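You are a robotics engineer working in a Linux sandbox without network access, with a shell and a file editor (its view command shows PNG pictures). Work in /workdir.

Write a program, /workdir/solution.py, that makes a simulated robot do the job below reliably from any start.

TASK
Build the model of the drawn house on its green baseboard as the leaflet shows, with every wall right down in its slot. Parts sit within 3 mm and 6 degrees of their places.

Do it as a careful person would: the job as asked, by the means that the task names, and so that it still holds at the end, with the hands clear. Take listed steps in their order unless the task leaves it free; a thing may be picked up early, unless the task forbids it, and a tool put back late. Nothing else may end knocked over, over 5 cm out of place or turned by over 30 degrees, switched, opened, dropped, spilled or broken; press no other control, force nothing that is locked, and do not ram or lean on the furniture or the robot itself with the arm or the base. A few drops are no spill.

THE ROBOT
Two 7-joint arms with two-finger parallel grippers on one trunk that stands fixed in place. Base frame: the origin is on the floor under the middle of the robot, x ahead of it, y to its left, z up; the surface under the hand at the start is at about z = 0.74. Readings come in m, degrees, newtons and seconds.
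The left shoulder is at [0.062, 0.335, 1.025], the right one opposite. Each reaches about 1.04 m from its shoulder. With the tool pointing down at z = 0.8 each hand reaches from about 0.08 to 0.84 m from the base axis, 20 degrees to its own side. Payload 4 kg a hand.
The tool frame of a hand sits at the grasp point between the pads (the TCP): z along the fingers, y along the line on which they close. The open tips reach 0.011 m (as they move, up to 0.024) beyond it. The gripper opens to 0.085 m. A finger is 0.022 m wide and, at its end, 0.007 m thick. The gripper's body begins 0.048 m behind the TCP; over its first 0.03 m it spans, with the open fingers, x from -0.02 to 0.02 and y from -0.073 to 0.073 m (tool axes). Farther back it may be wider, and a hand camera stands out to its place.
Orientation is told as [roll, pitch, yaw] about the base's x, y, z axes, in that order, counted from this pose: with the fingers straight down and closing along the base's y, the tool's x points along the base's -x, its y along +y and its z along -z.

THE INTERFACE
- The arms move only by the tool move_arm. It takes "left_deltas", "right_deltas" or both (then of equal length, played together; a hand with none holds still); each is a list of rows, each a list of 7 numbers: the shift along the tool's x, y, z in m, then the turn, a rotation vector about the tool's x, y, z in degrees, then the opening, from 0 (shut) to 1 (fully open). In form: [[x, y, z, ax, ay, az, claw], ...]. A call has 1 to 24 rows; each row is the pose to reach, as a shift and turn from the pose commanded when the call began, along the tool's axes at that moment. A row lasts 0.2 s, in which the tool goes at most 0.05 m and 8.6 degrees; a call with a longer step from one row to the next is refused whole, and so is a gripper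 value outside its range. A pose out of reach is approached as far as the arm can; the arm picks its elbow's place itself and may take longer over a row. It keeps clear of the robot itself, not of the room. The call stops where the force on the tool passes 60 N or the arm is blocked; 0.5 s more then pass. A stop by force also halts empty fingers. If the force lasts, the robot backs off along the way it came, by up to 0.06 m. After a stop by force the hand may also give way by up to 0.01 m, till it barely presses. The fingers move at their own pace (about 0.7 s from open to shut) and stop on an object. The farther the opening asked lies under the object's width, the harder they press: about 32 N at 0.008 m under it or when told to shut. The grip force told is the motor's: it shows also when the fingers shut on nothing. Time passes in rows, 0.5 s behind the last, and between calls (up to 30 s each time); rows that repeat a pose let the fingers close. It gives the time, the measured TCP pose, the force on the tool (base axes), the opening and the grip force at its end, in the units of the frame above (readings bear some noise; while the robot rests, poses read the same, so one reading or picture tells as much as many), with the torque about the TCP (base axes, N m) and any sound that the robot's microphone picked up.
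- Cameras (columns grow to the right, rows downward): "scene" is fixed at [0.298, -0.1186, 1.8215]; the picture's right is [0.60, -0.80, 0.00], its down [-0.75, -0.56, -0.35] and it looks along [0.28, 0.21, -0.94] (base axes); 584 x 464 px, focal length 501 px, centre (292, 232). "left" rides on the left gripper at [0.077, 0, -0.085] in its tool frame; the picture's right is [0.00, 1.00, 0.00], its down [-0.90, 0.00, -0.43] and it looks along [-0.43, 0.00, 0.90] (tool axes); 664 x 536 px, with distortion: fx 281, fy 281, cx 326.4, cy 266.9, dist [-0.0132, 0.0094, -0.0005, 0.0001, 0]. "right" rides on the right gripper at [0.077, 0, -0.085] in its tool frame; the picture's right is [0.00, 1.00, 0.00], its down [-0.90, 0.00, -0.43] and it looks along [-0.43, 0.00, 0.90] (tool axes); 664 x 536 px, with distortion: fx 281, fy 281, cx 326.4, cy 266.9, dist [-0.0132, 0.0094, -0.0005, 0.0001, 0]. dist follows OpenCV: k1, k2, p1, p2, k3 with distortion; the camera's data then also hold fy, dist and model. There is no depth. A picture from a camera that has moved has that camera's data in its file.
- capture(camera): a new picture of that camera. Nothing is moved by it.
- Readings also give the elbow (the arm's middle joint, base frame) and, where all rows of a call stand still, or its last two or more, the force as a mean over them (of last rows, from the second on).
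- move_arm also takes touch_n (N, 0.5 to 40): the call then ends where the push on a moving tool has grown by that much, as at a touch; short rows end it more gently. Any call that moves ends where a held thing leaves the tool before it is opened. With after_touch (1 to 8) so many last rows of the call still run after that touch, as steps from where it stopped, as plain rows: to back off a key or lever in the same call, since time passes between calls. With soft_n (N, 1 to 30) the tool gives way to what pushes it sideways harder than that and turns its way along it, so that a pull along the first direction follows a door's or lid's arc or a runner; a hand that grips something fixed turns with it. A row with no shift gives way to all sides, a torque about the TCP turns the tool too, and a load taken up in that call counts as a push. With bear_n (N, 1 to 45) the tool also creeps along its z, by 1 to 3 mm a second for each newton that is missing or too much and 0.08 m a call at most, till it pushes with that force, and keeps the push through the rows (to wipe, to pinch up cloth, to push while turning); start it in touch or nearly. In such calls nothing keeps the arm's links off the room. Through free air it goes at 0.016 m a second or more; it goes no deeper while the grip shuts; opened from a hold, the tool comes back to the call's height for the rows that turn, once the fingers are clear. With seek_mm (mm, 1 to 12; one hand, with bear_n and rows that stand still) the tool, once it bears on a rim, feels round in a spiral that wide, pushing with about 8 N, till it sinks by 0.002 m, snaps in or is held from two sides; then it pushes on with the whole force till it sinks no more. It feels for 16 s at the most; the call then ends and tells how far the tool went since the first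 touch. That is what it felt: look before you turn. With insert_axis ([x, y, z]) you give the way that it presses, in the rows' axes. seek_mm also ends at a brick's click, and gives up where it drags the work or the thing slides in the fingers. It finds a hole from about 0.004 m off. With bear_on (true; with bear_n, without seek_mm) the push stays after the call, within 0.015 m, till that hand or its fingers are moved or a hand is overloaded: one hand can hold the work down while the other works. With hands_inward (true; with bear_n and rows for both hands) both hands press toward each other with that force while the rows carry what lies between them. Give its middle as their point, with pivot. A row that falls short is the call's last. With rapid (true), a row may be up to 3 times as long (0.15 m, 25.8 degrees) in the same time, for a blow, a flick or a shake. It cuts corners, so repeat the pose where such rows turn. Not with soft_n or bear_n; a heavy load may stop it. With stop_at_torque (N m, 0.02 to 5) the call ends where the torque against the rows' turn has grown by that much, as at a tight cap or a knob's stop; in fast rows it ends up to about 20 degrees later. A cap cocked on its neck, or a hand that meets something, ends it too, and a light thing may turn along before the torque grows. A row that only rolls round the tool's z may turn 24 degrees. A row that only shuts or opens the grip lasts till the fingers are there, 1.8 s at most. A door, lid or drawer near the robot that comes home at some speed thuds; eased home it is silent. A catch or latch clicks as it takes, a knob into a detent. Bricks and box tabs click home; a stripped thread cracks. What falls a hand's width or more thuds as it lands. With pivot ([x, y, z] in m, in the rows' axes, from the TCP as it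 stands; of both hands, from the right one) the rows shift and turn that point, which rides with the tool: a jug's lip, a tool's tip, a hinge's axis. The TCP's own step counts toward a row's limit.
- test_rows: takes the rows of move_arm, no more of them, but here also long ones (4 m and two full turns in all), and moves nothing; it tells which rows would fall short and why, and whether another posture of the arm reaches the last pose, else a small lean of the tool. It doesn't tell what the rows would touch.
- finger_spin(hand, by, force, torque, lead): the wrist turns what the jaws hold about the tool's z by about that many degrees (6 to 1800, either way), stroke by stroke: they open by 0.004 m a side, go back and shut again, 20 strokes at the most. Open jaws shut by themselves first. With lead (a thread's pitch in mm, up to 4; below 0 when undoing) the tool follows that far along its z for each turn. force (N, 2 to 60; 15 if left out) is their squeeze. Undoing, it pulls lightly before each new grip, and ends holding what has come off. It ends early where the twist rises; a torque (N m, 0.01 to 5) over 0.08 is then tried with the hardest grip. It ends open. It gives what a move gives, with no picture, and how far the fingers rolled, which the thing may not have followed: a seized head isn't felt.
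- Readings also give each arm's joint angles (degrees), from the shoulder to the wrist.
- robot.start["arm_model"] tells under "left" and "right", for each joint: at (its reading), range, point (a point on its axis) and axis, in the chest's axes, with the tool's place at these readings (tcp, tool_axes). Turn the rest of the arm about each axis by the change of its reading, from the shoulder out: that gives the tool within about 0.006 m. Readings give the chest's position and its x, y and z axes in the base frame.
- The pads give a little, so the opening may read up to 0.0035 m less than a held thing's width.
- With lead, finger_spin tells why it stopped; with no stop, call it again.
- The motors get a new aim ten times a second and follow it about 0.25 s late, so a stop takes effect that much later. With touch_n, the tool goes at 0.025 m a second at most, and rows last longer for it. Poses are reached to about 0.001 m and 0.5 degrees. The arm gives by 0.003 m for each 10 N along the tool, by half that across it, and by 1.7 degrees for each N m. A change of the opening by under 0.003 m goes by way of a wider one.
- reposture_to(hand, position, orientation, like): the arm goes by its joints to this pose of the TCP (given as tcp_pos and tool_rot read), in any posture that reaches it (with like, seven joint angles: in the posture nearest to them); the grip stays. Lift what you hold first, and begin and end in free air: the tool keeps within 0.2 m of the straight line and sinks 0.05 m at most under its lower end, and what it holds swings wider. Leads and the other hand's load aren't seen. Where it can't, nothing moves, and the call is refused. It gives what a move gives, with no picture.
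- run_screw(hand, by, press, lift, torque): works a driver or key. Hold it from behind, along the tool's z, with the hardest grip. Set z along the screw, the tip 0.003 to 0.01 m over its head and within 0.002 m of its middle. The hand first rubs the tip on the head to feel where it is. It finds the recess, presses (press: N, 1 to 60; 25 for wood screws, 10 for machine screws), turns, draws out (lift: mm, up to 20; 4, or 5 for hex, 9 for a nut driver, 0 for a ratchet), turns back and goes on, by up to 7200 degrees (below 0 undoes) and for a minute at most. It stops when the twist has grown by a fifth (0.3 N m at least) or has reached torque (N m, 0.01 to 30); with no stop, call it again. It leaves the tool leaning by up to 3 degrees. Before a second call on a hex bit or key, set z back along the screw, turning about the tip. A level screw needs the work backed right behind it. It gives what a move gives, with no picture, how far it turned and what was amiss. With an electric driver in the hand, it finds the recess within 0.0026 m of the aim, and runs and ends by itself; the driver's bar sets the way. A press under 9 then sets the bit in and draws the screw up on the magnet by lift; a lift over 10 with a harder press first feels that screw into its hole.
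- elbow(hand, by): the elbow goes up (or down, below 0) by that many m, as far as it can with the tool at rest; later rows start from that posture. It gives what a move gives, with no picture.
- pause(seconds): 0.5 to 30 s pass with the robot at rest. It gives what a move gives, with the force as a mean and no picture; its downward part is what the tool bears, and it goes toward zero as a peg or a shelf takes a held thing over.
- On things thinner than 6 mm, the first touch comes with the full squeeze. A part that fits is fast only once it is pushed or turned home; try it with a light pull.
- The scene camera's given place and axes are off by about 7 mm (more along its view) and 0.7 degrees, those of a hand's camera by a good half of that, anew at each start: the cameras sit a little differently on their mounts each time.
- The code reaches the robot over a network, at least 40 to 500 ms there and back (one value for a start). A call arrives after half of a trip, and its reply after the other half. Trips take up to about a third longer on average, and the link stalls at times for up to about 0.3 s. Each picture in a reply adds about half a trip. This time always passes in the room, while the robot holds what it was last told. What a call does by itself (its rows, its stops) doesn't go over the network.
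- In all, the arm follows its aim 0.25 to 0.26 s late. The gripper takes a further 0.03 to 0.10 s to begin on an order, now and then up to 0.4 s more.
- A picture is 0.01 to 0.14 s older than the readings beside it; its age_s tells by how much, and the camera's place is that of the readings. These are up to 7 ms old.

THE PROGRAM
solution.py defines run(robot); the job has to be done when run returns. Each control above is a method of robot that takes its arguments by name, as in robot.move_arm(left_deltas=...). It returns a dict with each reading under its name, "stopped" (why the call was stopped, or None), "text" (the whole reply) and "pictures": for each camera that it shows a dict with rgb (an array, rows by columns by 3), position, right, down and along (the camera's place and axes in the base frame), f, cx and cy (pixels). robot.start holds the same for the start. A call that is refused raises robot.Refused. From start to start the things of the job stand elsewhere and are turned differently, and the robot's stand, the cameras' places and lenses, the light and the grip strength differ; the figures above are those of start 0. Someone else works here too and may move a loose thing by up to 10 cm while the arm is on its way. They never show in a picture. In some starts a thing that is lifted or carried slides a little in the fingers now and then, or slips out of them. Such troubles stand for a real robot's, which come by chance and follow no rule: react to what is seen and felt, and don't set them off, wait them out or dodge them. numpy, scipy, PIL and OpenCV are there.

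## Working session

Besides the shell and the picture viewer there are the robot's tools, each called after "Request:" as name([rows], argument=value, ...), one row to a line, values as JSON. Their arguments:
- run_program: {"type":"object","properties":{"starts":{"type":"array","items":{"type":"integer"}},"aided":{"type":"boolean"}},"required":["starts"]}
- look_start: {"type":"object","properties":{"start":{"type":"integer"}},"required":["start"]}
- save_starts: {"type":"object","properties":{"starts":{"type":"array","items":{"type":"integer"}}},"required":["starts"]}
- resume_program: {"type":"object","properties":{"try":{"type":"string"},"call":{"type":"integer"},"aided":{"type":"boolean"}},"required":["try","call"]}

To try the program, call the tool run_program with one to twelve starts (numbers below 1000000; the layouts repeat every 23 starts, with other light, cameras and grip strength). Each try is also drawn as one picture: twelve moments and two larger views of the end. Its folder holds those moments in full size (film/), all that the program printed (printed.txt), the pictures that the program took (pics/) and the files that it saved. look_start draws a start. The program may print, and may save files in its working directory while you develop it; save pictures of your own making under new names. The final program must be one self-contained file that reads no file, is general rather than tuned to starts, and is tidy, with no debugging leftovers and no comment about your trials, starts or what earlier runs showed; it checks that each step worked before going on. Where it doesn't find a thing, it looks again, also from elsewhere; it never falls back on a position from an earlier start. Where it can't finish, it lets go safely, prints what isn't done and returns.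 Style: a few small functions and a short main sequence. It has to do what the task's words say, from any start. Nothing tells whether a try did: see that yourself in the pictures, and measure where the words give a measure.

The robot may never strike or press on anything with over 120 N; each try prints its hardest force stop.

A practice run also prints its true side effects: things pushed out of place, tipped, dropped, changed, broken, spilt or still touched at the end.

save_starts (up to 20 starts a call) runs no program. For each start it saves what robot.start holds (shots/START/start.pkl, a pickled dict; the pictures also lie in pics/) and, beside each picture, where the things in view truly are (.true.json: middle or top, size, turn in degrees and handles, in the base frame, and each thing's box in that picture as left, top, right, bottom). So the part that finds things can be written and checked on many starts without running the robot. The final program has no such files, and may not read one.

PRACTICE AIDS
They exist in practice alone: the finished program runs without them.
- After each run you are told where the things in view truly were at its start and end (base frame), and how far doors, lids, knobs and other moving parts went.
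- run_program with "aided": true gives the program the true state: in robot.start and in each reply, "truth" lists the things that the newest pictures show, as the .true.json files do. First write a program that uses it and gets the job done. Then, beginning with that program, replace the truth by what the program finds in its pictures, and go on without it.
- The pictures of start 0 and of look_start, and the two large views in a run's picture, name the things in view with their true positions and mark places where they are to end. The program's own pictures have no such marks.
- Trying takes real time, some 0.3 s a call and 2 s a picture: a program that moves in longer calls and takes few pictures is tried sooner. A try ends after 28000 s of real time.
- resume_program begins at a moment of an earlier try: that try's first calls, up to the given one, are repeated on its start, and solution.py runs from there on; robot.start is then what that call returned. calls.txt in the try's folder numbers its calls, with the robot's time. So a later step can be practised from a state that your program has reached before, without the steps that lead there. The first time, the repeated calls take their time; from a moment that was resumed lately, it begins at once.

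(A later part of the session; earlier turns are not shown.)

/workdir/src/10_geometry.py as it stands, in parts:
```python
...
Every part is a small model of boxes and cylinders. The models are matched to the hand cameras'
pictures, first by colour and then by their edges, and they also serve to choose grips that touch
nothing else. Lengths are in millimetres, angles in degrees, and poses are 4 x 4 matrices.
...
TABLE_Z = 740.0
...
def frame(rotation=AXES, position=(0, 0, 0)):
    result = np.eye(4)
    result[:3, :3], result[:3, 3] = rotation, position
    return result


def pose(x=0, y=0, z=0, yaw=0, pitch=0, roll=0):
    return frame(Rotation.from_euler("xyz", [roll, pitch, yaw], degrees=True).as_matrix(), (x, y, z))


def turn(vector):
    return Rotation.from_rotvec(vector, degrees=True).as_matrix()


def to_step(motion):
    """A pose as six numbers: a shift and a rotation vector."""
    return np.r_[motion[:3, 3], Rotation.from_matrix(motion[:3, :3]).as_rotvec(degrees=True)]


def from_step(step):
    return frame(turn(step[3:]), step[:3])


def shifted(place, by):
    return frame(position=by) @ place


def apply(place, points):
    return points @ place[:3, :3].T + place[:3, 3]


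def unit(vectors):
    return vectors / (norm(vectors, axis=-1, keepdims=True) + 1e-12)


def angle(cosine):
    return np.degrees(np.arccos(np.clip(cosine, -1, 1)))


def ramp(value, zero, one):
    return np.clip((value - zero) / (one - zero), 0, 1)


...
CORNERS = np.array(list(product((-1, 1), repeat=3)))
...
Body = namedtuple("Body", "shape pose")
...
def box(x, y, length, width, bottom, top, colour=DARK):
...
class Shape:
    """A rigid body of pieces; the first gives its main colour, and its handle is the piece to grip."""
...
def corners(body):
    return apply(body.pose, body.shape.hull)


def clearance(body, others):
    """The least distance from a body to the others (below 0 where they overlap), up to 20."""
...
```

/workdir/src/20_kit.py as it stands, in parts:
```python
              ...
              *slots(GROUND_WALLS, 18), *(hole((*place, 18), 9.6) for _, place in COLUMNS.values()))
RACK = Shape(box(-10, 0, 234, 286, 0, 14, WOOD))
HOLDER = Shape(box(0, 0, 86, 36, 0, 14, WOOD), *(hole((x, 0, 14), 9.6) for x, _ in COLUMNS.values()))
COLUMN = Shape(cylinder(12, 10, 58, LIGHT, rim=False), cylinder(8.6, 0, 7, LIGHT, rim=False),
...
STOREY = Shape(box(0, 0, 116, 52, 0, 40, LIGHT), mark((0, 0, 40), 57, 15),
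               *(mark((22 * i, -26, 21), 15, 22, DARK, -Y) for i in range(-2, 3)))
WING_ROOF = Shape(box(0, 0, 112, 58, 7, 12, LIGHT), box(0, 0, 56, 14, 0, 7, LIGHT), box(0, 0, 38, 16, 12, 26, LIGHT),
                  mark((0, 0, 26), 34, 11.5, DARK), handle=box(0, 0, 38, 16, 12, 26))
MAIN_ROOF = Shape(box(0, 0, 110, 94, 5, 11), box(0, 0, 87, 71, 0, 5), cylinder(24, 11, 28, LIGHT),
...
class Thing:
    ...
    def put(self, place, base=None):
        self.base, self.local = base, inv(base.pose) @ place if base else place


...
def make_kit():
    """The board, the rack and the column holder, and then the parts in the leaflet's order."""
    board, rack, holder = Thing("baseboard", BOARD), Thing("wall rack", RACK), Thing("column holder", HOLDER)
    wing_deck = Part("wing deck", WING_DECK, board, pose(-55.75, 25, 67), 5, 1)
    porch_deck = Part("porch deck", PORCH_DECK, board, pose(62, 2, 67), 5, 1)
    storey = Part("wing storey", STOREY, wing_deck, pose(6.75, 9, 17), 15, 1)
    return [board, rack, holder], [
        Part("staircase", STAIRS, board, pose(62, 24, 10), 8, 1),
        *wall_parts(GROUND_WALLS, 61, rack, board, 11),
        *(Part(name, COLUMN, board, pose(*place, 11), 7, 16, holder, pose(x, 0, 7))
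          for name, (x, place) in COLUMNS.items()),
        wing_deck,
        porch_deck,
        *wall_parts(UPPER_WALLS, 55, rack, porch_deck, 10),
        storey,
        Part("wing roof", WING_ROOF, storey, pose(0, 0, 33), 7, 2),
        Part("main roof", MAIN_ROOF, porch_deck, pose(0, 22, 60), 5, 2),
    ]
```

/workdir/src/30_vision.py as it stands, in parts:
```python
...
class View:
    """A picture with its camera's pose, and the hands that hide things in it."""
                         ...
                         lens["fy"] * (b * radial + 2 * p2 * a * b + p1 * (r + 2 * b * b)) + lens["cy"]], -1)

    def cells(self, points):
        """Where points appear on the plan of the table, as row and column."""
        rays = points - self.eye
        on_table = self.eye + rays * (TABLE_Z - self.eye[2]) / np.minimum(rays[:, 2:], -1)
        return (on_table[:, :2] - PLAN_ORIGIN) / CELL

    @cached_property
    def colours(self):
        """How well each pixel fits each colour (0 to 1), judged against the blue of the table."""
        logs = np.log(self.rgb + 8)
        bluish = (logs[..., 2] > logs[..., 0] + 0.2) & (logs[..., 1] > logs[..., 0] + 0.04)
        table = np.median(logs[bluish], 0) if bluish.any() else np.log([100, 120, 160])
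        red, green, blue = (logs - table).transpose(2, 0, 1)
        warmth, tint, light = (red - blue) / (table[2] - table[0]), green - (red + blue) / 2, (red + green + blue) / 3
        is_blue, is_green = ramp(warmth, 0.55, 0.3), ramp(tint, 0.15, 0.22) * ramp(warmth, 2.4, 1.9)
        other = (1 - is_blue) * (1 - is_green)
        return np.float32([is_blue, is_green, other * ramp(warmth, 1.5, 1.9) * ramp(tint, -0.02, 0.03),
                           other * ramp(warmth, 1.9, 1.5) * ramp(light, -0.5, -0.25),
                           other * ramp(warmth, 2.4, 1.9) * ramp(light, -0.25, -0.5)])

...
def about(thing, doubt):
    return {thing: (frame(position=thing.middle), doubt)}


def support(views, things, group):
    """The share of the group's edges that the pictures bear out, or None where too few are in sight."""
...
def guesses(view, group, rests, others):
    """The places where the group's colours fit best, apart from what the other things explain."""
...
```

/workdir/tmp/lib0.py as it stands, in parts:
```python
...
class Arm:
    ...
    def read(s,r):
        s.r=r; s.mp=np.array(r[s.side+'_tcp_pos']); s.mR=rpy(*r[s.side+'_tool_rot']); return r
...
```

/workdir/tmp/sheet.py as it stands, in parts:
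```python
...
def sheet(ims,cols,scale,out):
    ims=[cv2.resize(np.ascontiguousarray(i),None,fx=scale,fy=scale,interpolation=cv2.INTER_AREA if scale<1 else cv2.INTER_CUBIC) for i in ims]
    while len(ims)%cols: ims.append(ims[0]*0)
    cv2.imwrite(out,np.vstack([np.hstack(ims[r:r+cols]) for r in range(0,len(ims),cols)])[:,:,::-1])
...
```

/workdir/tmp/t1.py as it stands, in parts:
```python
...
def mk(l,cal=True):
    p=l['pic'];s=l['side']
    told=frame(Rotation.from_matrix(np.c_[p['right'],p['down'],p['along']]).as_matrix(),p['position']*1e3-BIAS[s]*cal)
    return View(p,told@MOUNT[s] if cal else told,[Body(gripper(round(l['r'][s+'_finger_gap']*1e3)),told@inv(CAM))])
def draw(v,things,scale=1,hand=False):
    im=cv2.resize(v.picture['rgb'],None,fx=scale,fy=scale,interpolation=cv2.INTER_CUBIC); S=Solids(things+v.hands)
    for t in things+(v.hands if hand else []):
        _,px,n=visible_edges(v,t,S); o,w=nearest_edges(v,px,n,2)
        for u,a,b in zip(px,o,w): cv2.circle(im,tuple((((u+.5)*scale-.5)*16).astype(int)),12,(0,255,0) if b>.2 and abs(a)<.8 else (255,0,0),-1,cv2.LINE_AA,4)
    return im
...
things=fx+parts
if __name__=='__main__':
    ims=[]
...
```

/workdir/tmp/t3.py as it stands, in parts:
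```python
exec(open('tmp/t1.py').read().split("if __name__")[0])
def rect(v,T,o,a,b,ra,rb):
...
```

View /workdir/tmp/a.png

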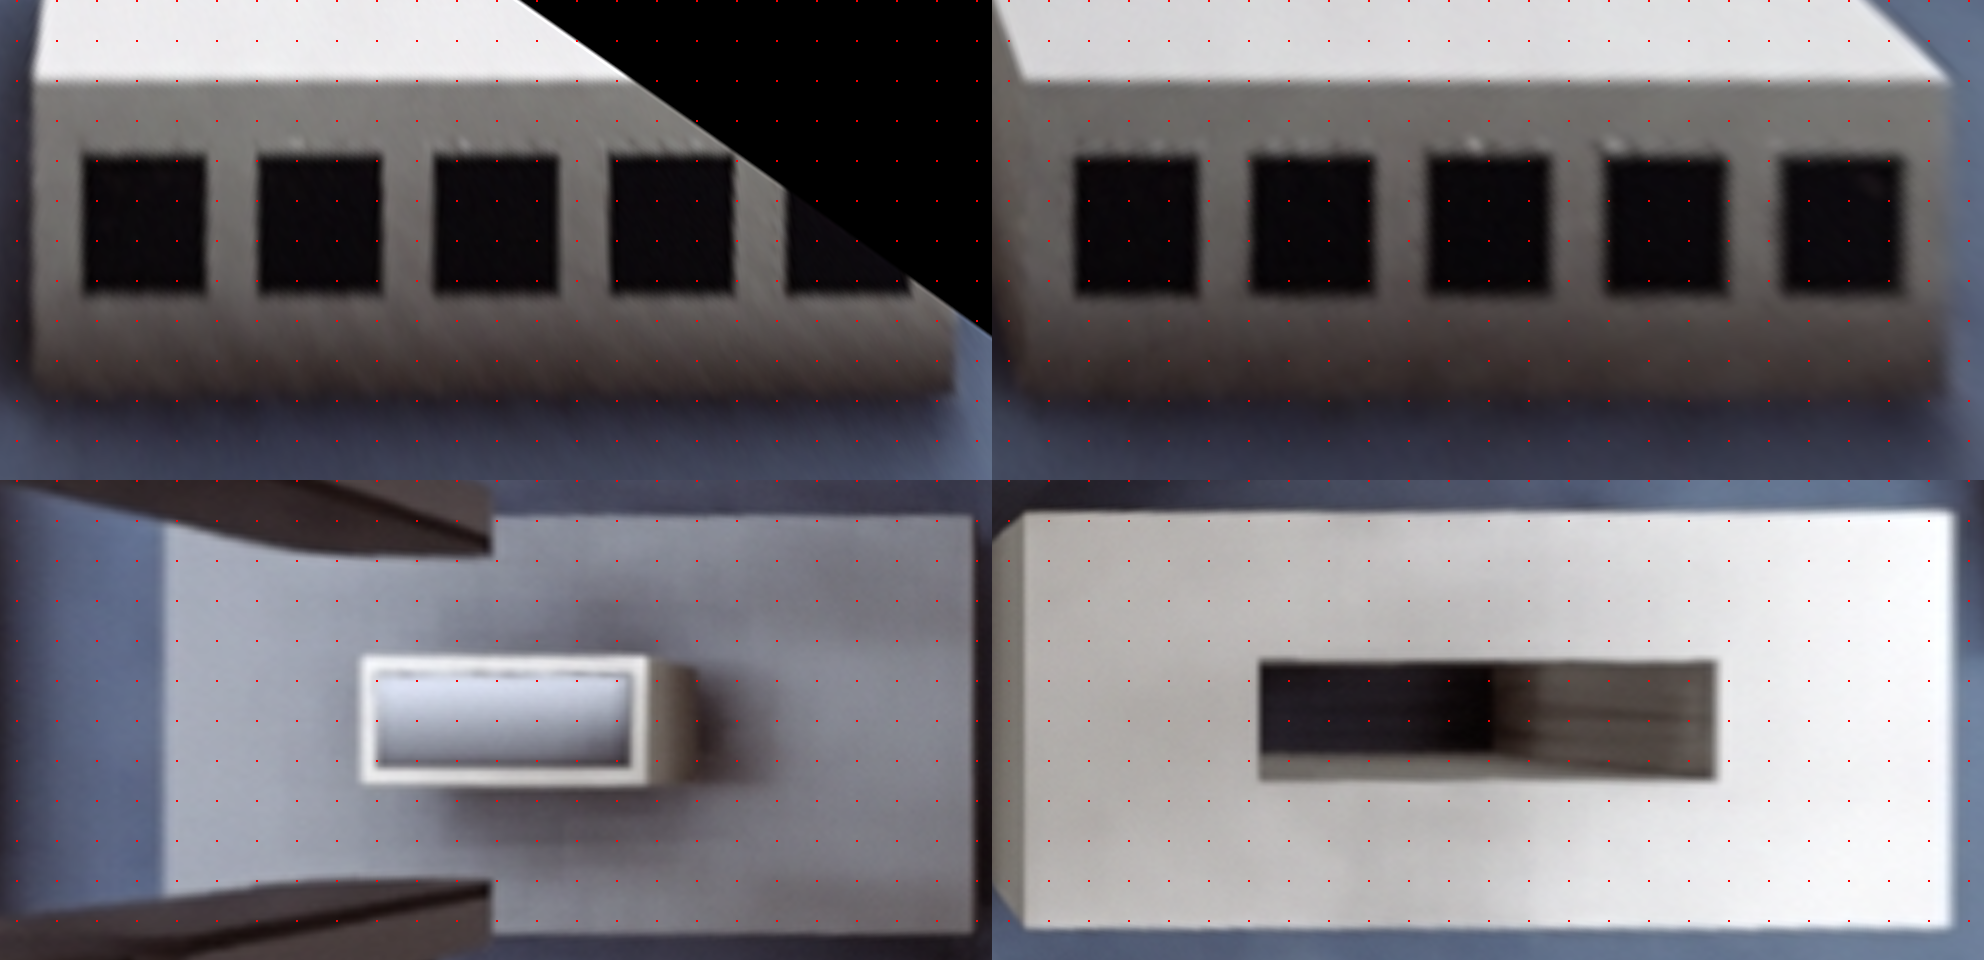

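```bash
cd /workdir && python - <<'E'
s=open('src/20_kit.py').read()
s=s.replace("box(-10, 0, 234, 286","box(-9, 0, 236, 286").replace("box(0, 0, 86, 36","box(0, 0, 90, 36").replace("-26, 21), 15, 22,","-26, 22), 15.5, 17.5,").replace("box(0, 0, 38, 16","box(0, 0, 36, 16").replace("34, 11.5, DARK","31.7, 11.7, DARK")
open('src/20_kit.py','w').write(s)
E
cat > tmp/t4.py <<'E'
exec(open('tmp/t1.py').read().split("if __name__")[0])
from truth import truth
PAL=np.array([(60,90,200),(40,200,40),(220,150,40),(255,255,255),(90,0,90)])
ims=[];OUT={}
for s in eval(sys.argv[1]):
    st=pickle.load(open(f'shots/{s}/start.pkl','rb'))
    V=[mk(dict(pic=st['pictures'][c],side=c,r=st),False) for c in('left','right')]
    p=dict(st['pictures']['scene']); p.setdefault('fy',p['f']); p.setdefault('dist',np.zeros(5))
    V.append(View(p,frame(Rotation.from_matrix(np.c_[p['right'],p['down'],p['along']]).as_matrix(),p['position']*1e3),V[0].hands))
    fx,parts=make_kit(); N={t.name:t for t in fx+parts}; things=fx+parts; t0=time.time(); line=f'{s}:'
    for n in ['baseboard','wall rack','porch deck','wing storey','wing deck','main roof','wing roof','column holder','staircase']:
        t=N[n]; grp=[o for o in things if t in o.chain]; G=[Body(o.shape,np.eye(4) if o is t else o.local) for o in grp]
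        res=[]
        for vi,v in enumerate(V):
            t.local=None
            for sc,pl in guesses(v,G,[np.eye(4)],[o for o in things if o.known]):
                t.put(pl); K=[o for o in things if o.known]; c=v.pose; fit([v],K,about(t,(20,20,5,.5,.5,10)),(5,4,3,2,2)); su=support([v],K,grp) or 0; v.pose=c
                res.append((sc*su,sc,su,vi,t.pose))
        res.sort(key=lambda r:-r[0]); t.local=None
        if res:
            b=res[0]; sec=[r for r in res if norm(r[4][:3,3]-b[4][:3,3])>40]
            if b[0]>.3: t.put(b[4]); OUT[s,n]=b[4]
            line+=f' {n.split()[0][:2]}{n.split()[-1][:2]} {b[1]:.2f}*{b[2]:.2f}v{b[3]}({sec[0][0] if sec else 0:.2f})'
    print(line,round(time.time()-t0))
    K=[o for o in things if o.known]
    ims+=[draw(V[0],K)[:400],draw(V[1],K)[:400],np.uint8(np.clip(V[1].colours.transpose(1,2,0)@PAL,0,255))[:400],cv2.resize(draw(V[2],K),(664,400))]
sheet(ims[:20],4,.74,'tmp/a.png'); pickle.dump(OUT,open('tmp/det.pkl','wb'))
E
OMP_NUM_THREADS=1 python tmp/t4.py "range(5)"
```

```text
0: baba 0.84*0.99v2(0.16) wara 0.61*0.96v2(0.00) pode 0.86*0.97v1(0.19) wist 0.85*0.95v1(0.32) wide 0.71*0.92v1(0.22) maro 0.74*1.00v2(0.00) wiro 0.79*0.81v1(0.25) coho 0.74*0.95v0(0.16) stst 0.62*1.00v2(0.00) 37
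1: baba 0.78*0.96v0(0.14) wara 0.54*0.97v2(0.00) pode 0.76*0.91v0(0.28) wist 0.71*1.00v1(0.46) wide 0.86*1.00v2(0.19) maro 0.86*1.00v2(0.00) wiro 0.78*0.99v2(0.25) coho 0.68*0.99v2(0.00) stst 0.75*0.65v0(0.00) 30
2: baba 0.72*0.96v0(0.15) wara 0.53*0.99v2(0.00) pode 0.80*0.97v1(0.06) wist 0.81*0.93v1(0.32) wide 0.77*1.00v1(0.00) maro 0.27*1.00v1(0.00) wiro 0.56*0.71v1(0.35) coho 0.73*0.96v0(0.15) stst 0.71*0.88v0(0.19) 38
3: baba 0.87*0.99v0(0.10) wara 0.56*0.95v0(0.00) pode 0.89*1.00v1(0.19) wist 0.86*1.00v1(0.31) wide 0.83*0.95v1(0.14) maro 0.60*0.92v1(0.00) wiro 0.76*0.87v1(0.20) coho 0.72*0.95v0(0.20) stst 0.78*0.83v0(0.19) 29
4: baba 0.86*0.98v2(0.12) wara 0.57*0.97v2(0.00) pode 0.87*0.98v1(0.18) wist 0.86*1.00v1(0.30) wide 0.79*0.93v0(0.16) maro 0.70*1.00v1(0.00) wiro 0.74*0.85v1(0.33) coho 0.71*0.98v1(0.17) stst 0.75*0.94v1(0.00) 27
```

View /workdir/tmp/a.png

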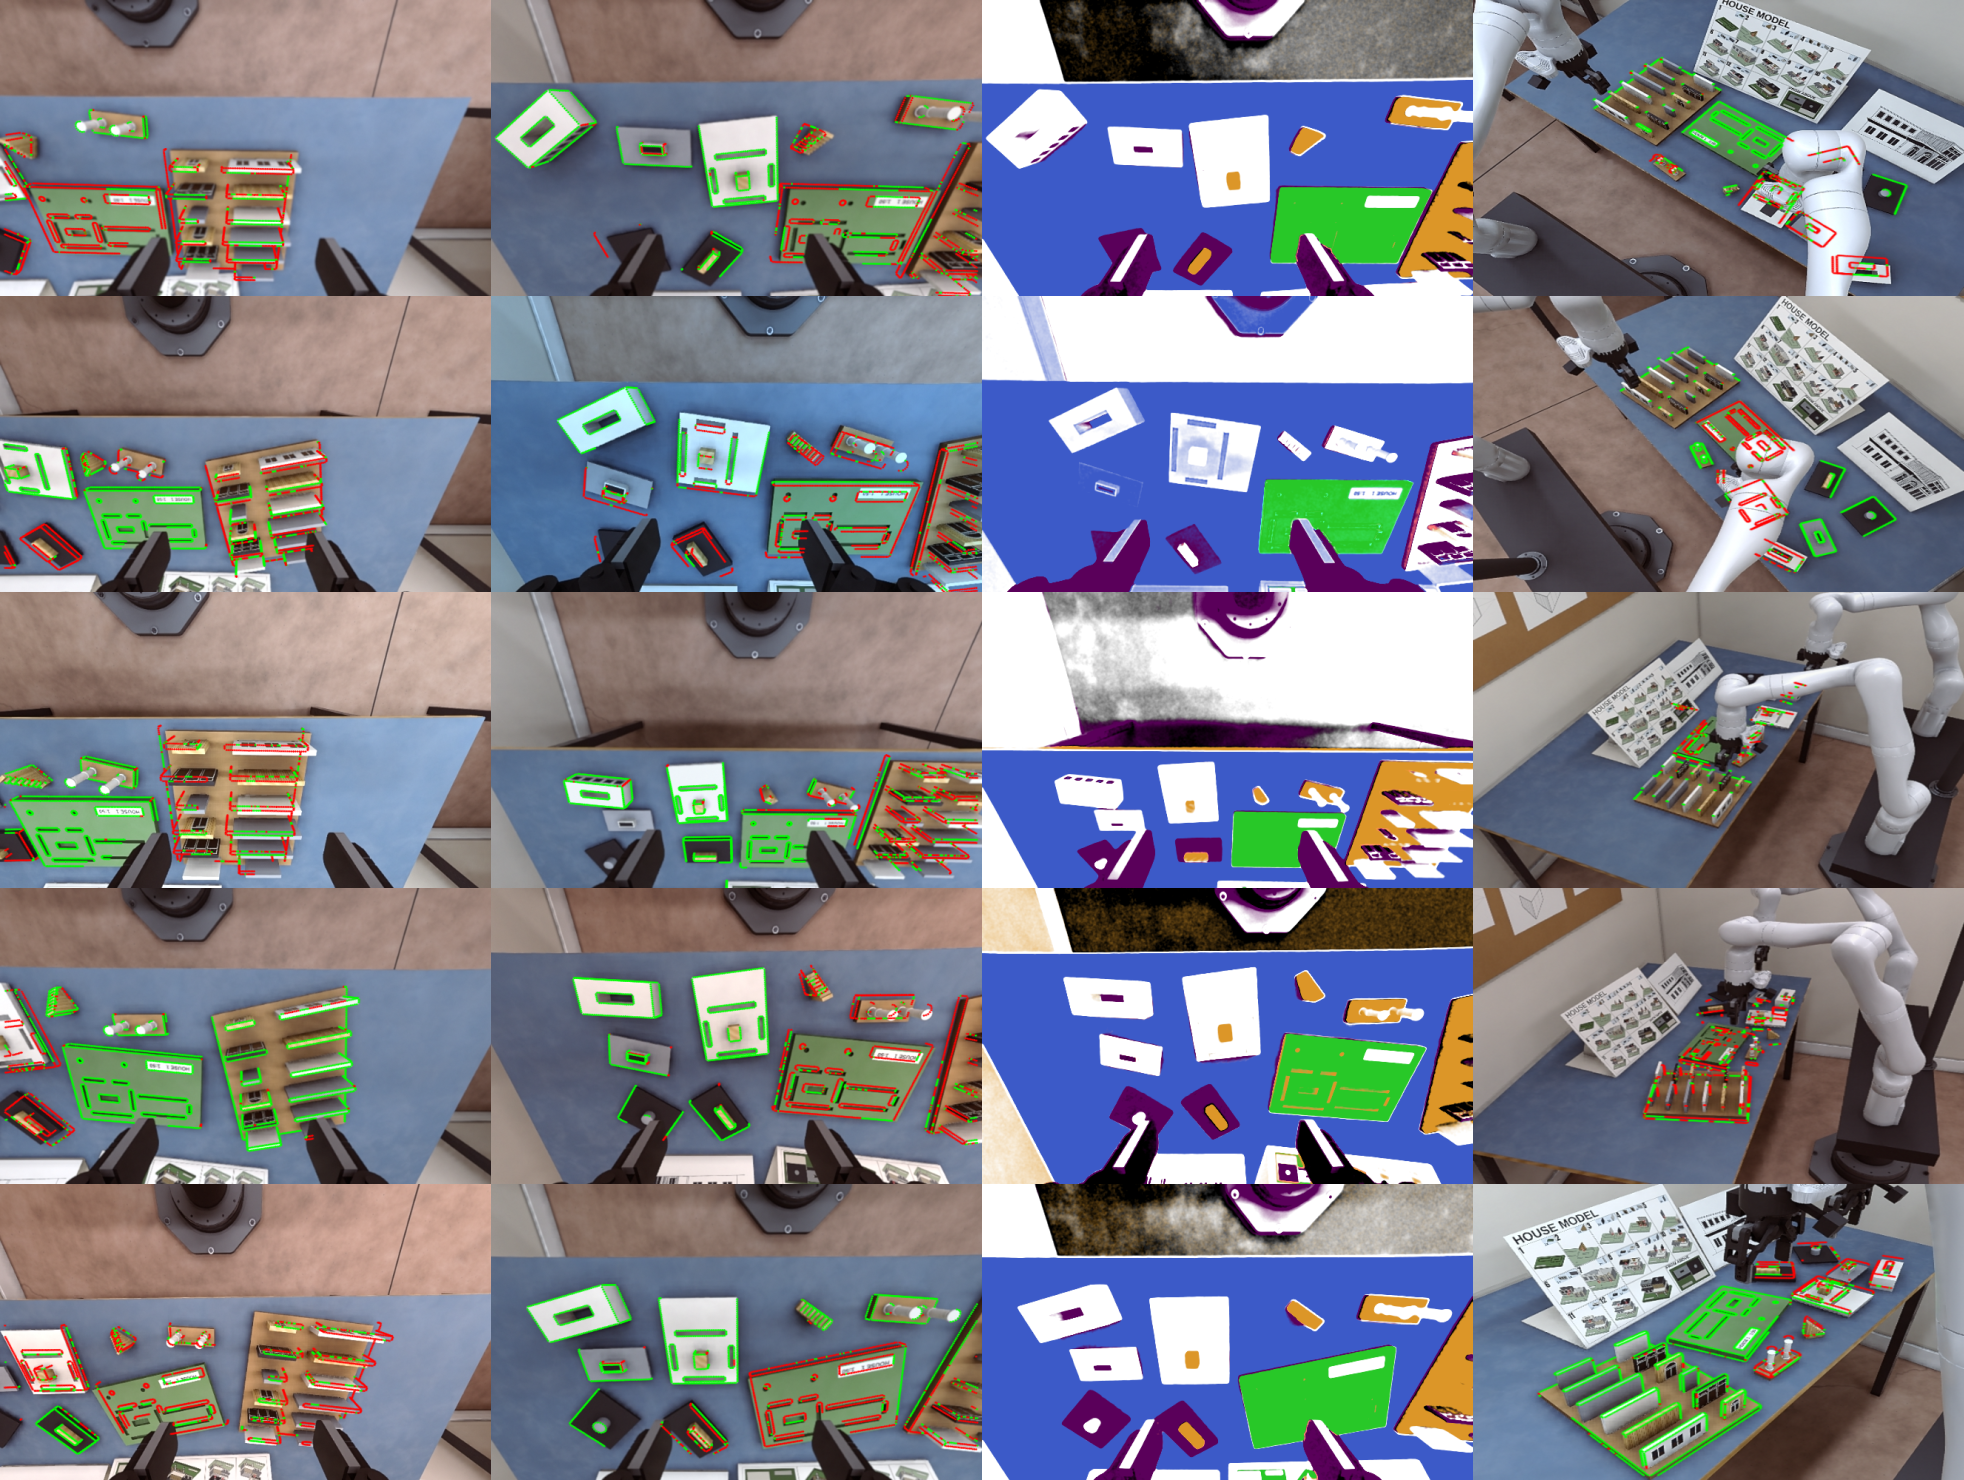

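```bash
cd /workdir && cat > tmp/t5.py <<'E'
import pickle,numpy as np,cv2
np.set_printoptions(suppress=True,precision=2,linewidth=200)
for s in range(23):
    st=pickle.load(open(f'shots/{s}/start.pkl','rb')); line=f'{s:2d}'
    for c in('left','right'):
        f=np.log(cv2.GaussianBlur(st['pictures'][c]['rgb'].astype('f4'),(0,0),.7)+8)
        m=(f[...,2]>f[...,0]+.2)&(f[...,1]>f[...,0]+.04); ref=np.median(f[m],0); d=f-ref
        F=np.dstack([d[...,0]-d[...,2],d[...,1]-(d[...,0]+d[...,2])/2,d.mean(2)])
        er=lambda m:cv2.erode(m.astype('u1'),np.ones((3,3)))>0
        g=er((F[...,1]>.17)&(F[...,2]>-.3)); w=er((F[...,0]>.7)&(F[...,1]>.02)&(F[...,1]<.15)&(F[...,2]>-.3)); t=er(m&(F[...,2]>-.4))
        line+=f' | {ref[2]-ref[0]:.2f} t{np.percentile(F[t][:,0],[3,97])} g{np.median(F[g],0) if g.any() else 0} w{np.median(F[w],0) if w.any() else 0}'
    print(line)
E
python tmp/t5.py
```

```text
 0 | 0.35 t[-0.04  0.03] g[ 0.4   0.27 -0.04] w[ 0.82  0.06 -0.07] | 0.34 t[-0.03  0.04] g[0.43 0.3  0.12] w[0.87 0.08 0.09]
 1 | 0.33 t[-0.04  0.03] g[ 0.4   0.27 -0.02] w[ 0.83  0.06 -0.06] | 0.61 t[-0.12  0.36] g[0.33 0.25 0.09] w[0.76 0.04 0.03]
 2 | 0.38 t[-0.04  0.03] g[ 0.41  0.27 -0.01] w[ 0.87  0.07 -0.05] | 0.40 t[-0.04  0.04] g[0.41 0.27 0.14] w[0.85 0.06 0.05]
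 3 | 0.34 t[-0.04  0.03] g[ 0.44  0.29 -0.06] w[ 0.87  0.07 -0.07] | 0.26 t[-0.04  0.04] g[0.46 0.33 0.1 ] w[0.89 0.1  0.16]
 4 | 0.25 t[-0.04  0.03] g[ 0.42  0.28 -0.02] w[ 0.85  0.07 -0.05] | 0.35 t[-0.04  0.04] g[0.45 0.31 0.11] w[0.88 0.09 0.07]
 5 | 0.33 t[-0.04  0.03] g[0.41 0.27 0.04] w[0.83 0.06 0.02] | 0.39 t[-0.03  0.04] g[0.41 0.27 0.11] w[0.83 0.06 0.06]
 6 | 0.34 t[-0.04  0.03] g[0.4  0.27 0.01] w[ 0.83  0.06 -0.01] | 0.37 t[-0.04  0.04] g[0.41 0.28 0.12] w[0.84 0.07 0.1 ]
 7 | 0.34 t[-0.04  0.03] g[0.4  0.26 0.04] w[ 0.83  0.06 -0.01] | 0.32 t[-0.04  0.03] g[0.4  0.26 0.14] w[0.83 0.06 0.08]
 8 | 0.29 t[-0.04  0.03] g[0.4  0.27 0.02] w[ 0.85  0.07 -0.06] | 0.42 t[-0.04  0.03] g[0.4  0.27 0.24] w[0.85 0.08 0.15]
 9 | 0.30 t[-0.03  0.03] g[0.42 0.28 0.02] w[ 0.88  0.08 -0.05] | 0.29 t[-0.03  0.04] g[0.42 0.28 0.11] w[0.88 0.08 0.01]
10 | 0.28 t[-0.05  0.02] g[0.38 0.26 0.01] w[ 0.82  0.06 -0.05] | 0.35 t[-0.03  0.04] g[0.4  0.25 0.13] w[0.81 0.06 0.05]
11 | 0.34 t[-0.04  0.03] g[ 0.42  0.28 -0.08] w[ 0.85  0.07 -0.09] | 0.33 t[-0.03  0.04] g[0.46 0.33 0.06] w[0.89 0.09 0.02]
12 | 0.39 t[-0.04  0.03] g[0.4  0.27 0.04] w[ 0.83  0.06 -0.01] | 0.38 t[-0.03  0.04] g[0.41 0.27 0.11] w[0.85 0.06 0.01]
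13 | 0.26 t[-0.04  0.02] g[0.41 0.28 0.03] w[ 0.86  0.08 -0.06] | 0.31 t[-0.03  0.03] g[0.41 0.27 0.14] w[0.86 0.07 0.03]
14 | 0.33 t[-0.04  0.03] g[0.4  0.27 0.01] w[ 0.83  0.07 -0.05] | 0.32 t[-0.04  0.03] g[0.41 0.27 0.07] w[ 0.84  0.06 -0.03]
15 | 0.35 t[-0.04  0.03] g[0.41 0.27 0.06] w[ 0.86  0.07 -0.  ] | 0.40 t[-0.03  0.04] g[0.42 0.28 0.14] w[0.86 0.07 0.03]
16 | 0.32 t[-0.04  0.03] g[0.4  0.26 0.05] w[ 0.84  0.06 -0.01] | 0.37 t[-0.03  0.04] g[0.41 0.27 0.16] w[0.85 0.07 0.08]
17 | 0.38 t[-0.04  0.03] g[ 0.41  0.27 -0.01] w[ 0.84  0.07 -0.06] | 0.29 t[-0.03  0.04] g[0.42 0.28 0.12] w[0.85 0.07 0.07]
18 | 0.31 t[-0.03  0.03] g[0.4  0.26 0.03] w[0.82 0.06 0.01] | 0.43 t[-0.04  0.04] g[0.44 0.31 0.12] w[0.88 0.09 0.06]
19 | 0.33 t[-0.05  0.02] g[0.38 0.26 0.01] w[ 0.8   0.06 -0.04] | 0.33 t[-0.04  0.03] g[0.39 0.25 0.13] w[0.81 0.06 0.02]
20 | 0.31 t[-0.03  0.03] g0 w[ 0.85  0.07 -0.13] | 0.37 t[-0.04  0.04] g[0.43 0.28 0.12] w[0.87 0.08 0.08]
21 | 0.33 t[-0.04  0.03] g[ 0.44  0.29 -0.09] w[ 0.86  0.07 -0.09] | 0.31 t[-0.03  0.04] g[0.46 0.31 0.05] w[0.89 0.09 0.02]
22 | 0.34 t[-0.03  0.03] g0 w[ 0.84  0.07 -0.14] | 0.26 t[-0.03  0.03] g[0.42 0.28 0.09] w[0.86 0.07 0.02]
```

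```bash
cd /workdir && python - <<'E'
s=open('src/30_vision.py').read()
a=s.index("        bluish = (logs"); b=s.index("    @cached_property\n    def plan")
s=s[:a]+'''        blueness = logs[..., 2] - logs[..., 0]
        table = np.median(logs[blueness > np.percentile(blueness, 95) - 0.12], 0)
        red, green, blue = (logs - table).transpose(2, 0, 1)
        warmth, tint, light = red - blue, green - (red + blue) / 2, (red + green + blue) / 3
        is_blue, is_green = ramp(warmth, 0.18, 0.1), ramp(tint, 0.14, 0.2) * ramp(warmth, 0.85, 0.7)
        other = (1 - is_blue) * (1 - is_green)
        return np.float32([is_blue, is_green, other * ramp(warmth, 0.52, 0.66) * ramp(tint, -0.02, 0.03),
                           other * ramp(warmth, 0.6, 0.5) * ramp(light, -0.5, -0.25),
                           other * ramp(warmth, 0.85, 0.7) * ramp(light, -0.25, -0.5)])

'''+s[b:]
open('src/30_vision.py','w').write(s)
E
(OMP_NUM_THREADS=1 nohup python -u tmp/t4.py "range(23)" > tmp/t4.log 2>&1 &) ; echo ok
```

```text
ok
```

```bash
cd /workdir && python - <<'E'
s=open('src/10_geometry.py').read()
s=s.replace('''def ramp(''','''def swing(start, end):
    """The shortest turn from one direction to another, as a rotation vector."""
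    return unit(np.cross(start, end)) * angle(unit(start) @ unit(end))


def ramp(''')
open('src/10_geometry.py','w').write(s)
E
cat > src/40_arm.py <<'E'
# ---------------------------------------------------------------- the arms

UPPER_ARM, FOREARM, WRIST_TO_TCP, FULL_REACH = 420.8, 314.3, 309.5, 730.0
OPEN, PAD = 85, 22
DOWN = pose(pitch=180)
LENS = pose(76.9, 0, -84.3, 90, 0, -25.5)


def fingertip(gap):
    """How far the fingers reach beyond the TCP."""
    return np.sqrt(57.15 ** 2 - (gap / 2 - 6) ** 2) - 33.1


@lru_cache(None)
def gripper(gap):
    inner, tip = gap / 2, fingertip(gap)
    pieces = [box(0, 0, 80, 80, -200, -78), box(0, 0, 60, 84, -78, -52), box(0, 0, 40, 136, -84, -48),
              box(-44, 0, 28, 44, -95, -52), box(82, 0, 46, 44, -165, -75), box(50, 0, 30, 90, -165, -110)]
    for side in (-1, 1):
        pieces += [box(0, side * (inner + 3.5), PAD, 7, tip - 38, tip),
                   box(0, side * (inner + 10), PAD, 6, tip - 40, tip - 5),
                   box(0, side * (inner + 15), 28, 26, tip - 60, tip - 39),
                   box(0, side * (inner + 19) / 2, 39, inner + 7, -50, tip - 41)]
    return Shape(*pieces)


@lru_cache(None)
def fingers(gap):
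    """What a hand's own camera sees of it."""
    return Shape(*(piece for piece in gripper(gap).pieces if piece.centre[2] > LENS[2, 3]))


def between(start, end, stride):
    step = to_step(inv(start) @ end)
    count = int(max(norm(step[:3]) / stride, norm(step[3:]) / 7)) + 1
    return [start @ from_step(step * (i + 1) / count) for i in range(count)]


def heading(vector):
    return np.degrees(np.arctan2(vector[1], vector[0]))


class Arm(Thing):
    """One arm; as a thing it is the gripper, and its pose is the tool's."""

    def __init__(self, robot, side):
        super().__init__(side, None)
        self.robot, self.outward = robot, 1 if side == "left" else -1
        self.shoulder = np.array(robot.start["chest position"]) * 1000 + [60, 330 * self.outward, 0]
        self.rest = pose(480, 440 * self.outward, TABLE_Z + 290, 180) @ DOWN
        self.mount, self.lens_offsets = np.eye(4), []
        self.read(robot.start)
        self.opening = OPEN

    def read(self, reply):
        position, angles = reply[f"{self.name}_tcp_pos"], reply[f"{self.name}_tool_rot"]
        self.local = pose(*np.array(position) * 1000, *angles[::-1]) @ DOWN
        self.gap = reply[f"{self.name}_finger_gap"] * 1000
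        self.twist = reply[f"{self.name}_joint angles"][6]
        self.shape = gripper(round(self.gap))

    def move(self, *targets, stride=42, **feel):
        """Goes through the tool poses, a stride per row; tells whether it got there without a stop."""
        path = [self.pose]
        for target in targets:
            path += between(path[-1], self.within_reach(target), stride)
        for first in range(1, len(path), 24):
            steps = [to_step(inv(self.pose) @ tool) for tool in path[first:first + 24]]
            rows = [[*map(float, step[:3] / 1000), *map(float, step[3:]), self.opening / OPEN] for step in steps]
            reply = self.robot.move_arm(**{f"{self.name}_deltas": rows}, **feel)
            self.read(reply)
            if reply["stopped"] or "out of reach" in reply["text"]:
                return False
        return True

    def set_fingers(self, opening):
        self.opening = float(min(opening, OPEN))
        self.read(self.robot.move_arm(**{f"{self.name}_deltas": [[0] * 6 + [self.opening / OPEN]] * 3}))

    def look(self, other):
        picture = self.robot.capture(camera=self.name)["pictures"][self.name]
        axes = Rotation.from_matrix(np.c_[picture["right"], picture["down"], picture["along"]]).as_matrix()
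        position = np.array(picture["position"]) * 1000
        self.lens_offsets.append(position - (self.pose @ LENS)[:3, 3])
        camera = frame(axes, position - np.median(self.lens_offsets, 0))
        self.local = camera @ inv(LENS)
        hands = [Body(fingers(round(self.gap)), self.pose), Body(other.shape, other.pose)]
        return View(picture, camera @ self.mount, hands)

    def joints(self, tools):
        """Where the elbow (taken as up) and the wrist are for a stack of tool poses."""
        wrist = tools[..., :3, 3] - WRIST_TO_TCP * tools[..., :3, 2]
        line, span = unit(wrist - self.shoulder), norm(wrist - self.shoulder, axis=-1, keepdims=True)
        along = np.minimum((span ** 2 + UPPER_ARM ** 2 - FOREARM ** 2) / (2 * span), UPPER_ARM)
        rise = unit(Z - line * line[..., 2:]) * np.sqrt(UPPER_ARM ** 2 - along ** 2)
        return self.shoulder + line * along + rise, wrist

    def wrist_angles(self, tools):
        elbow, wrist = self.joints(tools)
        x, y, z = np.einsum("...i,...ij->j...", unit(wrist - elbow), tools[..., :3, :3])
        return angle(z), heading((x, -y))

    def strain(self, tools, headroom=10):
        """How awkward each tool pose is; infinite where the arm cannot take it."""
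        span = norm(self.joints(tools)[1] + headroom * Z - self.shoulder, axis=-1)
        (bend, twist), lean = self.wrist_angles(tools), angle(-tools[..., 2, 2])
        possible = (330 < span) & (span < FULL_REACH + 0.1) & (20 < bend) & (bend < 108) & (abs(twist) < 150)
        cost = 4 * ramp(span, FULL_REACH - 30, FULL_REACH) ** 2 + (twist / 140) ** 6 + (lean / 30) ** 2
        return np.where(possible, cost, np.inf)

    def spheres(self, tools):
        """Points along the arm and the hand, to keep the other arm away from."""
        (elbow, wrist), tcp = self.joints(tools), tools[..., :3, 3]
        return np.vstack([*np.linspace(elbow, wrist, 4), *np.linspace(wrist, tcp, 5), (tools @ LENS)[..., :3, 3]])

    def within_reach(self, tool, pivot=None):
        """The tool pose, leant about the pivot towards the shoulder if the arm is too short for it."""
        pivot = tool[:3, 3] if pivot is None else pivot
        wrist, shoulder = self.joints(tool)[1] - pivot, self.shoulder - pivot
        allowed = angle((wrist @ wrist + shoulder @ shoulder - FULL_REACH ** 2) / (2 * norm(wrist) * norm(shoulder)))
        towards = swing(wrist, shoulder)
        return frame(turn(unit(towards) * max(0, norm(towards) - allowed)), pivot) @ shifted(tool, -pivot)

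    def route(self, target):
        """Tool poses from here to the target, turning the way that the last joint allows."""
        ends = []
        for tool in (self.pose, target):
            lean = swing(-Z, tool[:3, 2])
            ends.append(np.r_[tool[:3, 3], lean, heading(turn(-lean) @ -tool[:3, 0])])
        sweep = heading(target[:3, 3] - self.shoulder) - heading(self.pose[:3, 3] - self.shoulder)
        expected = ends[0][6] + sweep + self.twist - self.wrist_angles(target)[1]
        ends[1][6] += 360 * round((expected - ends[1][6]) / 360)
        change = ends[1] - ends[0]
        count = int(max(norm(change[:3]) / 40, norm(change[3:]) / 6.5)) + 2
        return [frame(turn(p[3:6]) @ turn(Z * p[6]), p[:3]) @ DOWN for p in np.linspace(*ends, count)]

    def viewpoints(self, target, offset, twist=0):
        """Tool poses, the best first, that see the target from about that offset."""
        tools = []
        for yaw, sideways in product(range(0, 360, 20), (-0.5, 0, 0.5)):
            upright = turn(Z * yaw) @ DOWN[:3, :3]
            rotation = turn(swing(upright @ [-0.15, sideways, 1], -offset)) @ upright
            tools.append(self.within_reach(frame(rotation, target + offset - rotation @ LENS[:3, 3]), target))
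        tools = np.array(tools)
        astray = norm((tools @ LENS)[:, :3, 3] - target - offset, axis=1)
        costs = self.strain(tools, 0) + (astray / 40) ** 2 + ((self.wrist_angles(tools)[1] - twist) / 50) ** 2
        return [tools[i] for i in costs.argsort() if np.isfinite(costs[i])]


E
cat > src/50_plan.py <<'E'
# ---------------------------------------------------------------- choosing grips

FINGER_ROOM, REGRIP_COST = 14, 4.0
Move = namedtuple("Move", "arm grip width place final")


@lru_cache(None)
def grips(shape):
    """The ways to hold a shape by its handle: tool poses in the shape's frame, and the widths gripped."""
    hull = shape.handle.hull
    centre, half, is_round = hull.mean(0), np.ptp(hull, axis=0) / 2, len(hull) > len(CORNERS)
    closings = [(0, spin) for spin in range(0, 180, 20)] if is_round else [(i, 0) for i in range(3) if half[i] < 36]
    tools, widths = [], []
    for (axis, spin), sign, lean in product(closings, (1, -1), np.arange(0, 360, 7.5)):
        y = sign * AXES[axis]
        z = turn(y * lean) @ AXES[axis - 1]
        x = np.cross(y, z)
        bite = np.minimum(2 * half - 2, PAD)
        at_rim = -np.sign(z) * (half - bite + PAD / 2 * (abs(x) + abs(z)))
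        pads = [at_rim * a for a in AXES if abs(z @ a) > 0.6] + [at_rim] * int(abs(z).max() < 0.87)
        for pad in pads:
            tool = frame(np.c_[x, y, z], pad - z * (fingertip(2 * half[axis]) - PAD / 2))
            tools.append(pose(*centre, spin) @ tool)
            widths.append(round(2 * half[axis]))
    return np.array(tools), np.array(widths)


def rests(part):
    """The ways in which a part can lie on a table, each with the angle by which it may tip without falling."""
    sides = [pose(roll=90) @ pose(yaw=90 * i) for i in range(max(1, 4 // len(part.places)))]
    found = []
    for way in [pose(), *sides, pose(roll=180)]:
        points = apply(way, part.shape.hull - part.shape.middle)
        height = -points[:, 2].min()
        foot = points[points[:, 2] < 0.5 - height, :2]
        tipping = heading((height, min(foot.max(0).min(), -foot.min(0).max())))
        if tipping > 3:
            found.append((pose(z=height) @ way @ pose(*-part.shape.middle), tipping))
    return found


def grip_costs(arms, shape, places, tools, widths):
    """The cost of each arm and grip (columns) at each place of the part (rows), obstacles aside."""
    costs = np.full((len(places), len(arms), len(tools)), np.inf)
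    place, grip = np.nonzero(places[:, 2, :3] @ tools[:, :3, 2].T < -0.55)
    held = places[place] @ tools[grip]
    pads = held[:, :3, 3] + held[:, :3, 2] * (fingertip(widths[grip, None]) - PAD / 2)
    weight = (places[place] @ [*shape.middle, 1])[:, :3] - pads
    twisting = (np.cross(weight, Z) * held[:, :3, 1]).sum(1) * shape.halves.prod(1).sum() / 1.5e5
    for i, arm in enumerate(arms):
        costs[place, i, grip] = arm.strain(held) + twisting ** 2 + (widths[grip] / 70) ** 2
    return costs.reshape(len(places), -1)


def crowding(part, place, grip, width, others):
    """The cost of how near the gripper comes to other things; infinite where it would touch."""
    shut, ajar = (Body(gripper(min(gap, OPEN)), place @ grip) for gap in (width, width + FINGER_ROOM))
    if corners(shut)[:, 2].min() < TABLE_Z + 1 or clearance(ajar, [Body(part.shape, place)]) < 0.5:
        return np.inf
    room = min(clearance(ajar, others), clearance(shut, others))
    return np.inf if room < 1 else 3 * ramp(room, 8, 1) ** 2


def cheapest_chain(costs, stays, check):
    """The cheapest way of (grip, place) moves from place 0 to a place whose stay is free, and its cost.

    check(place, grip) adds to the cost of a grip; it is asked only about grips on a chosen way.
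    """
    checked = set()
    while True:
        from_place = np.where(stays == 0, 0, np.inf)
        for _ in range(4):
            from_grip = (costs + from_place[:, None]).min(0)
            from_place = np.where(stays == 0, 0, (costs + from_grip).min(1) + stays)
        if np.isinf(from_place[0]):
            return [], np.inf
        place, moves, used = 0, [], set()
        while stays[place]:
            grip = (costs[place] + from_grip).argmin()
            moves.append((grip, (costs[:, grip] + from_place).argmin()))
            used |= {(place, grip), (moves[-1][1], grip)}
            place = moves[-1][1]
        if used <= checked:
            return moves, from_place[0] - stays[0]
        for pair in used - checked:
            costs[pair] += check(*pair)
        checked |= used


def plan_move(arms, part, others, spots=()):
    """The first move on the part's way into the house, by way of the free spots if need be, and the way's cost."""
    tools, widths = grips(part.shape)
    stops = [(pose(*spot, yaw) @ rest, REGRIP_COST + 10 / tipping)
             for rest, tipping in rests(part) for spot in spots for yaw in range(0, 360, 30)]
    places = np.array([part.pose, *(part.seat.pose @ part.places), *(place for place, _ in stops)])
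    stays = np.array([REGRIP_COST] + [0] * len(part.places) + [stay for _, stay in stops])

    @lru_cache(None)
    def check(place, grip):
        return crowding(part, places[place], tools[grip], widths[grip], others)

    costs = grip_costs(arms, part.shape, places, tools, widths)
    moves, cost = cheapest_chain(costs, stays, lambda place, column: check(place, column % len(tools)))
    if not moves:
        return None, cost
    (arm, grip), place = divmod(moves[0][0], len(tools)), places[moves[0][1]]
    return Move(arms[arm], tools[grip], widths[grip], place, len(moves) == 1), cost


E
cat tmp/t4.log
```

```text
0: baba 0.83*0.99v2(0.16) wara 0.56*0.96v2(0.00) pode 0.86*0.97v1(0.20) wist 0.85*0.95v1(0.31) wide 0.71*0.92v1(0.23) maro 0.75*1.00v2(0.00) wiro 0.79*0.81v1(0.25) coho 0.73*0.95v0(0.15) stst 0.71*1.00v2(0.00) 36
1: baba 0.79*0.96v0(0.14) wara 0.53*0.97v2(0.00) pode 0.85*1.00v1(0.28) wist 0.81*1.00v1(0.47) wide 0.87*1.00v2(0.19) maro 0.87*1.00v2(0.07) wiro 0.78*0.99v2(0.25) coho 0.68*0.98v1(0.00) stst 0.75*1.00v1(0.27) 36
```

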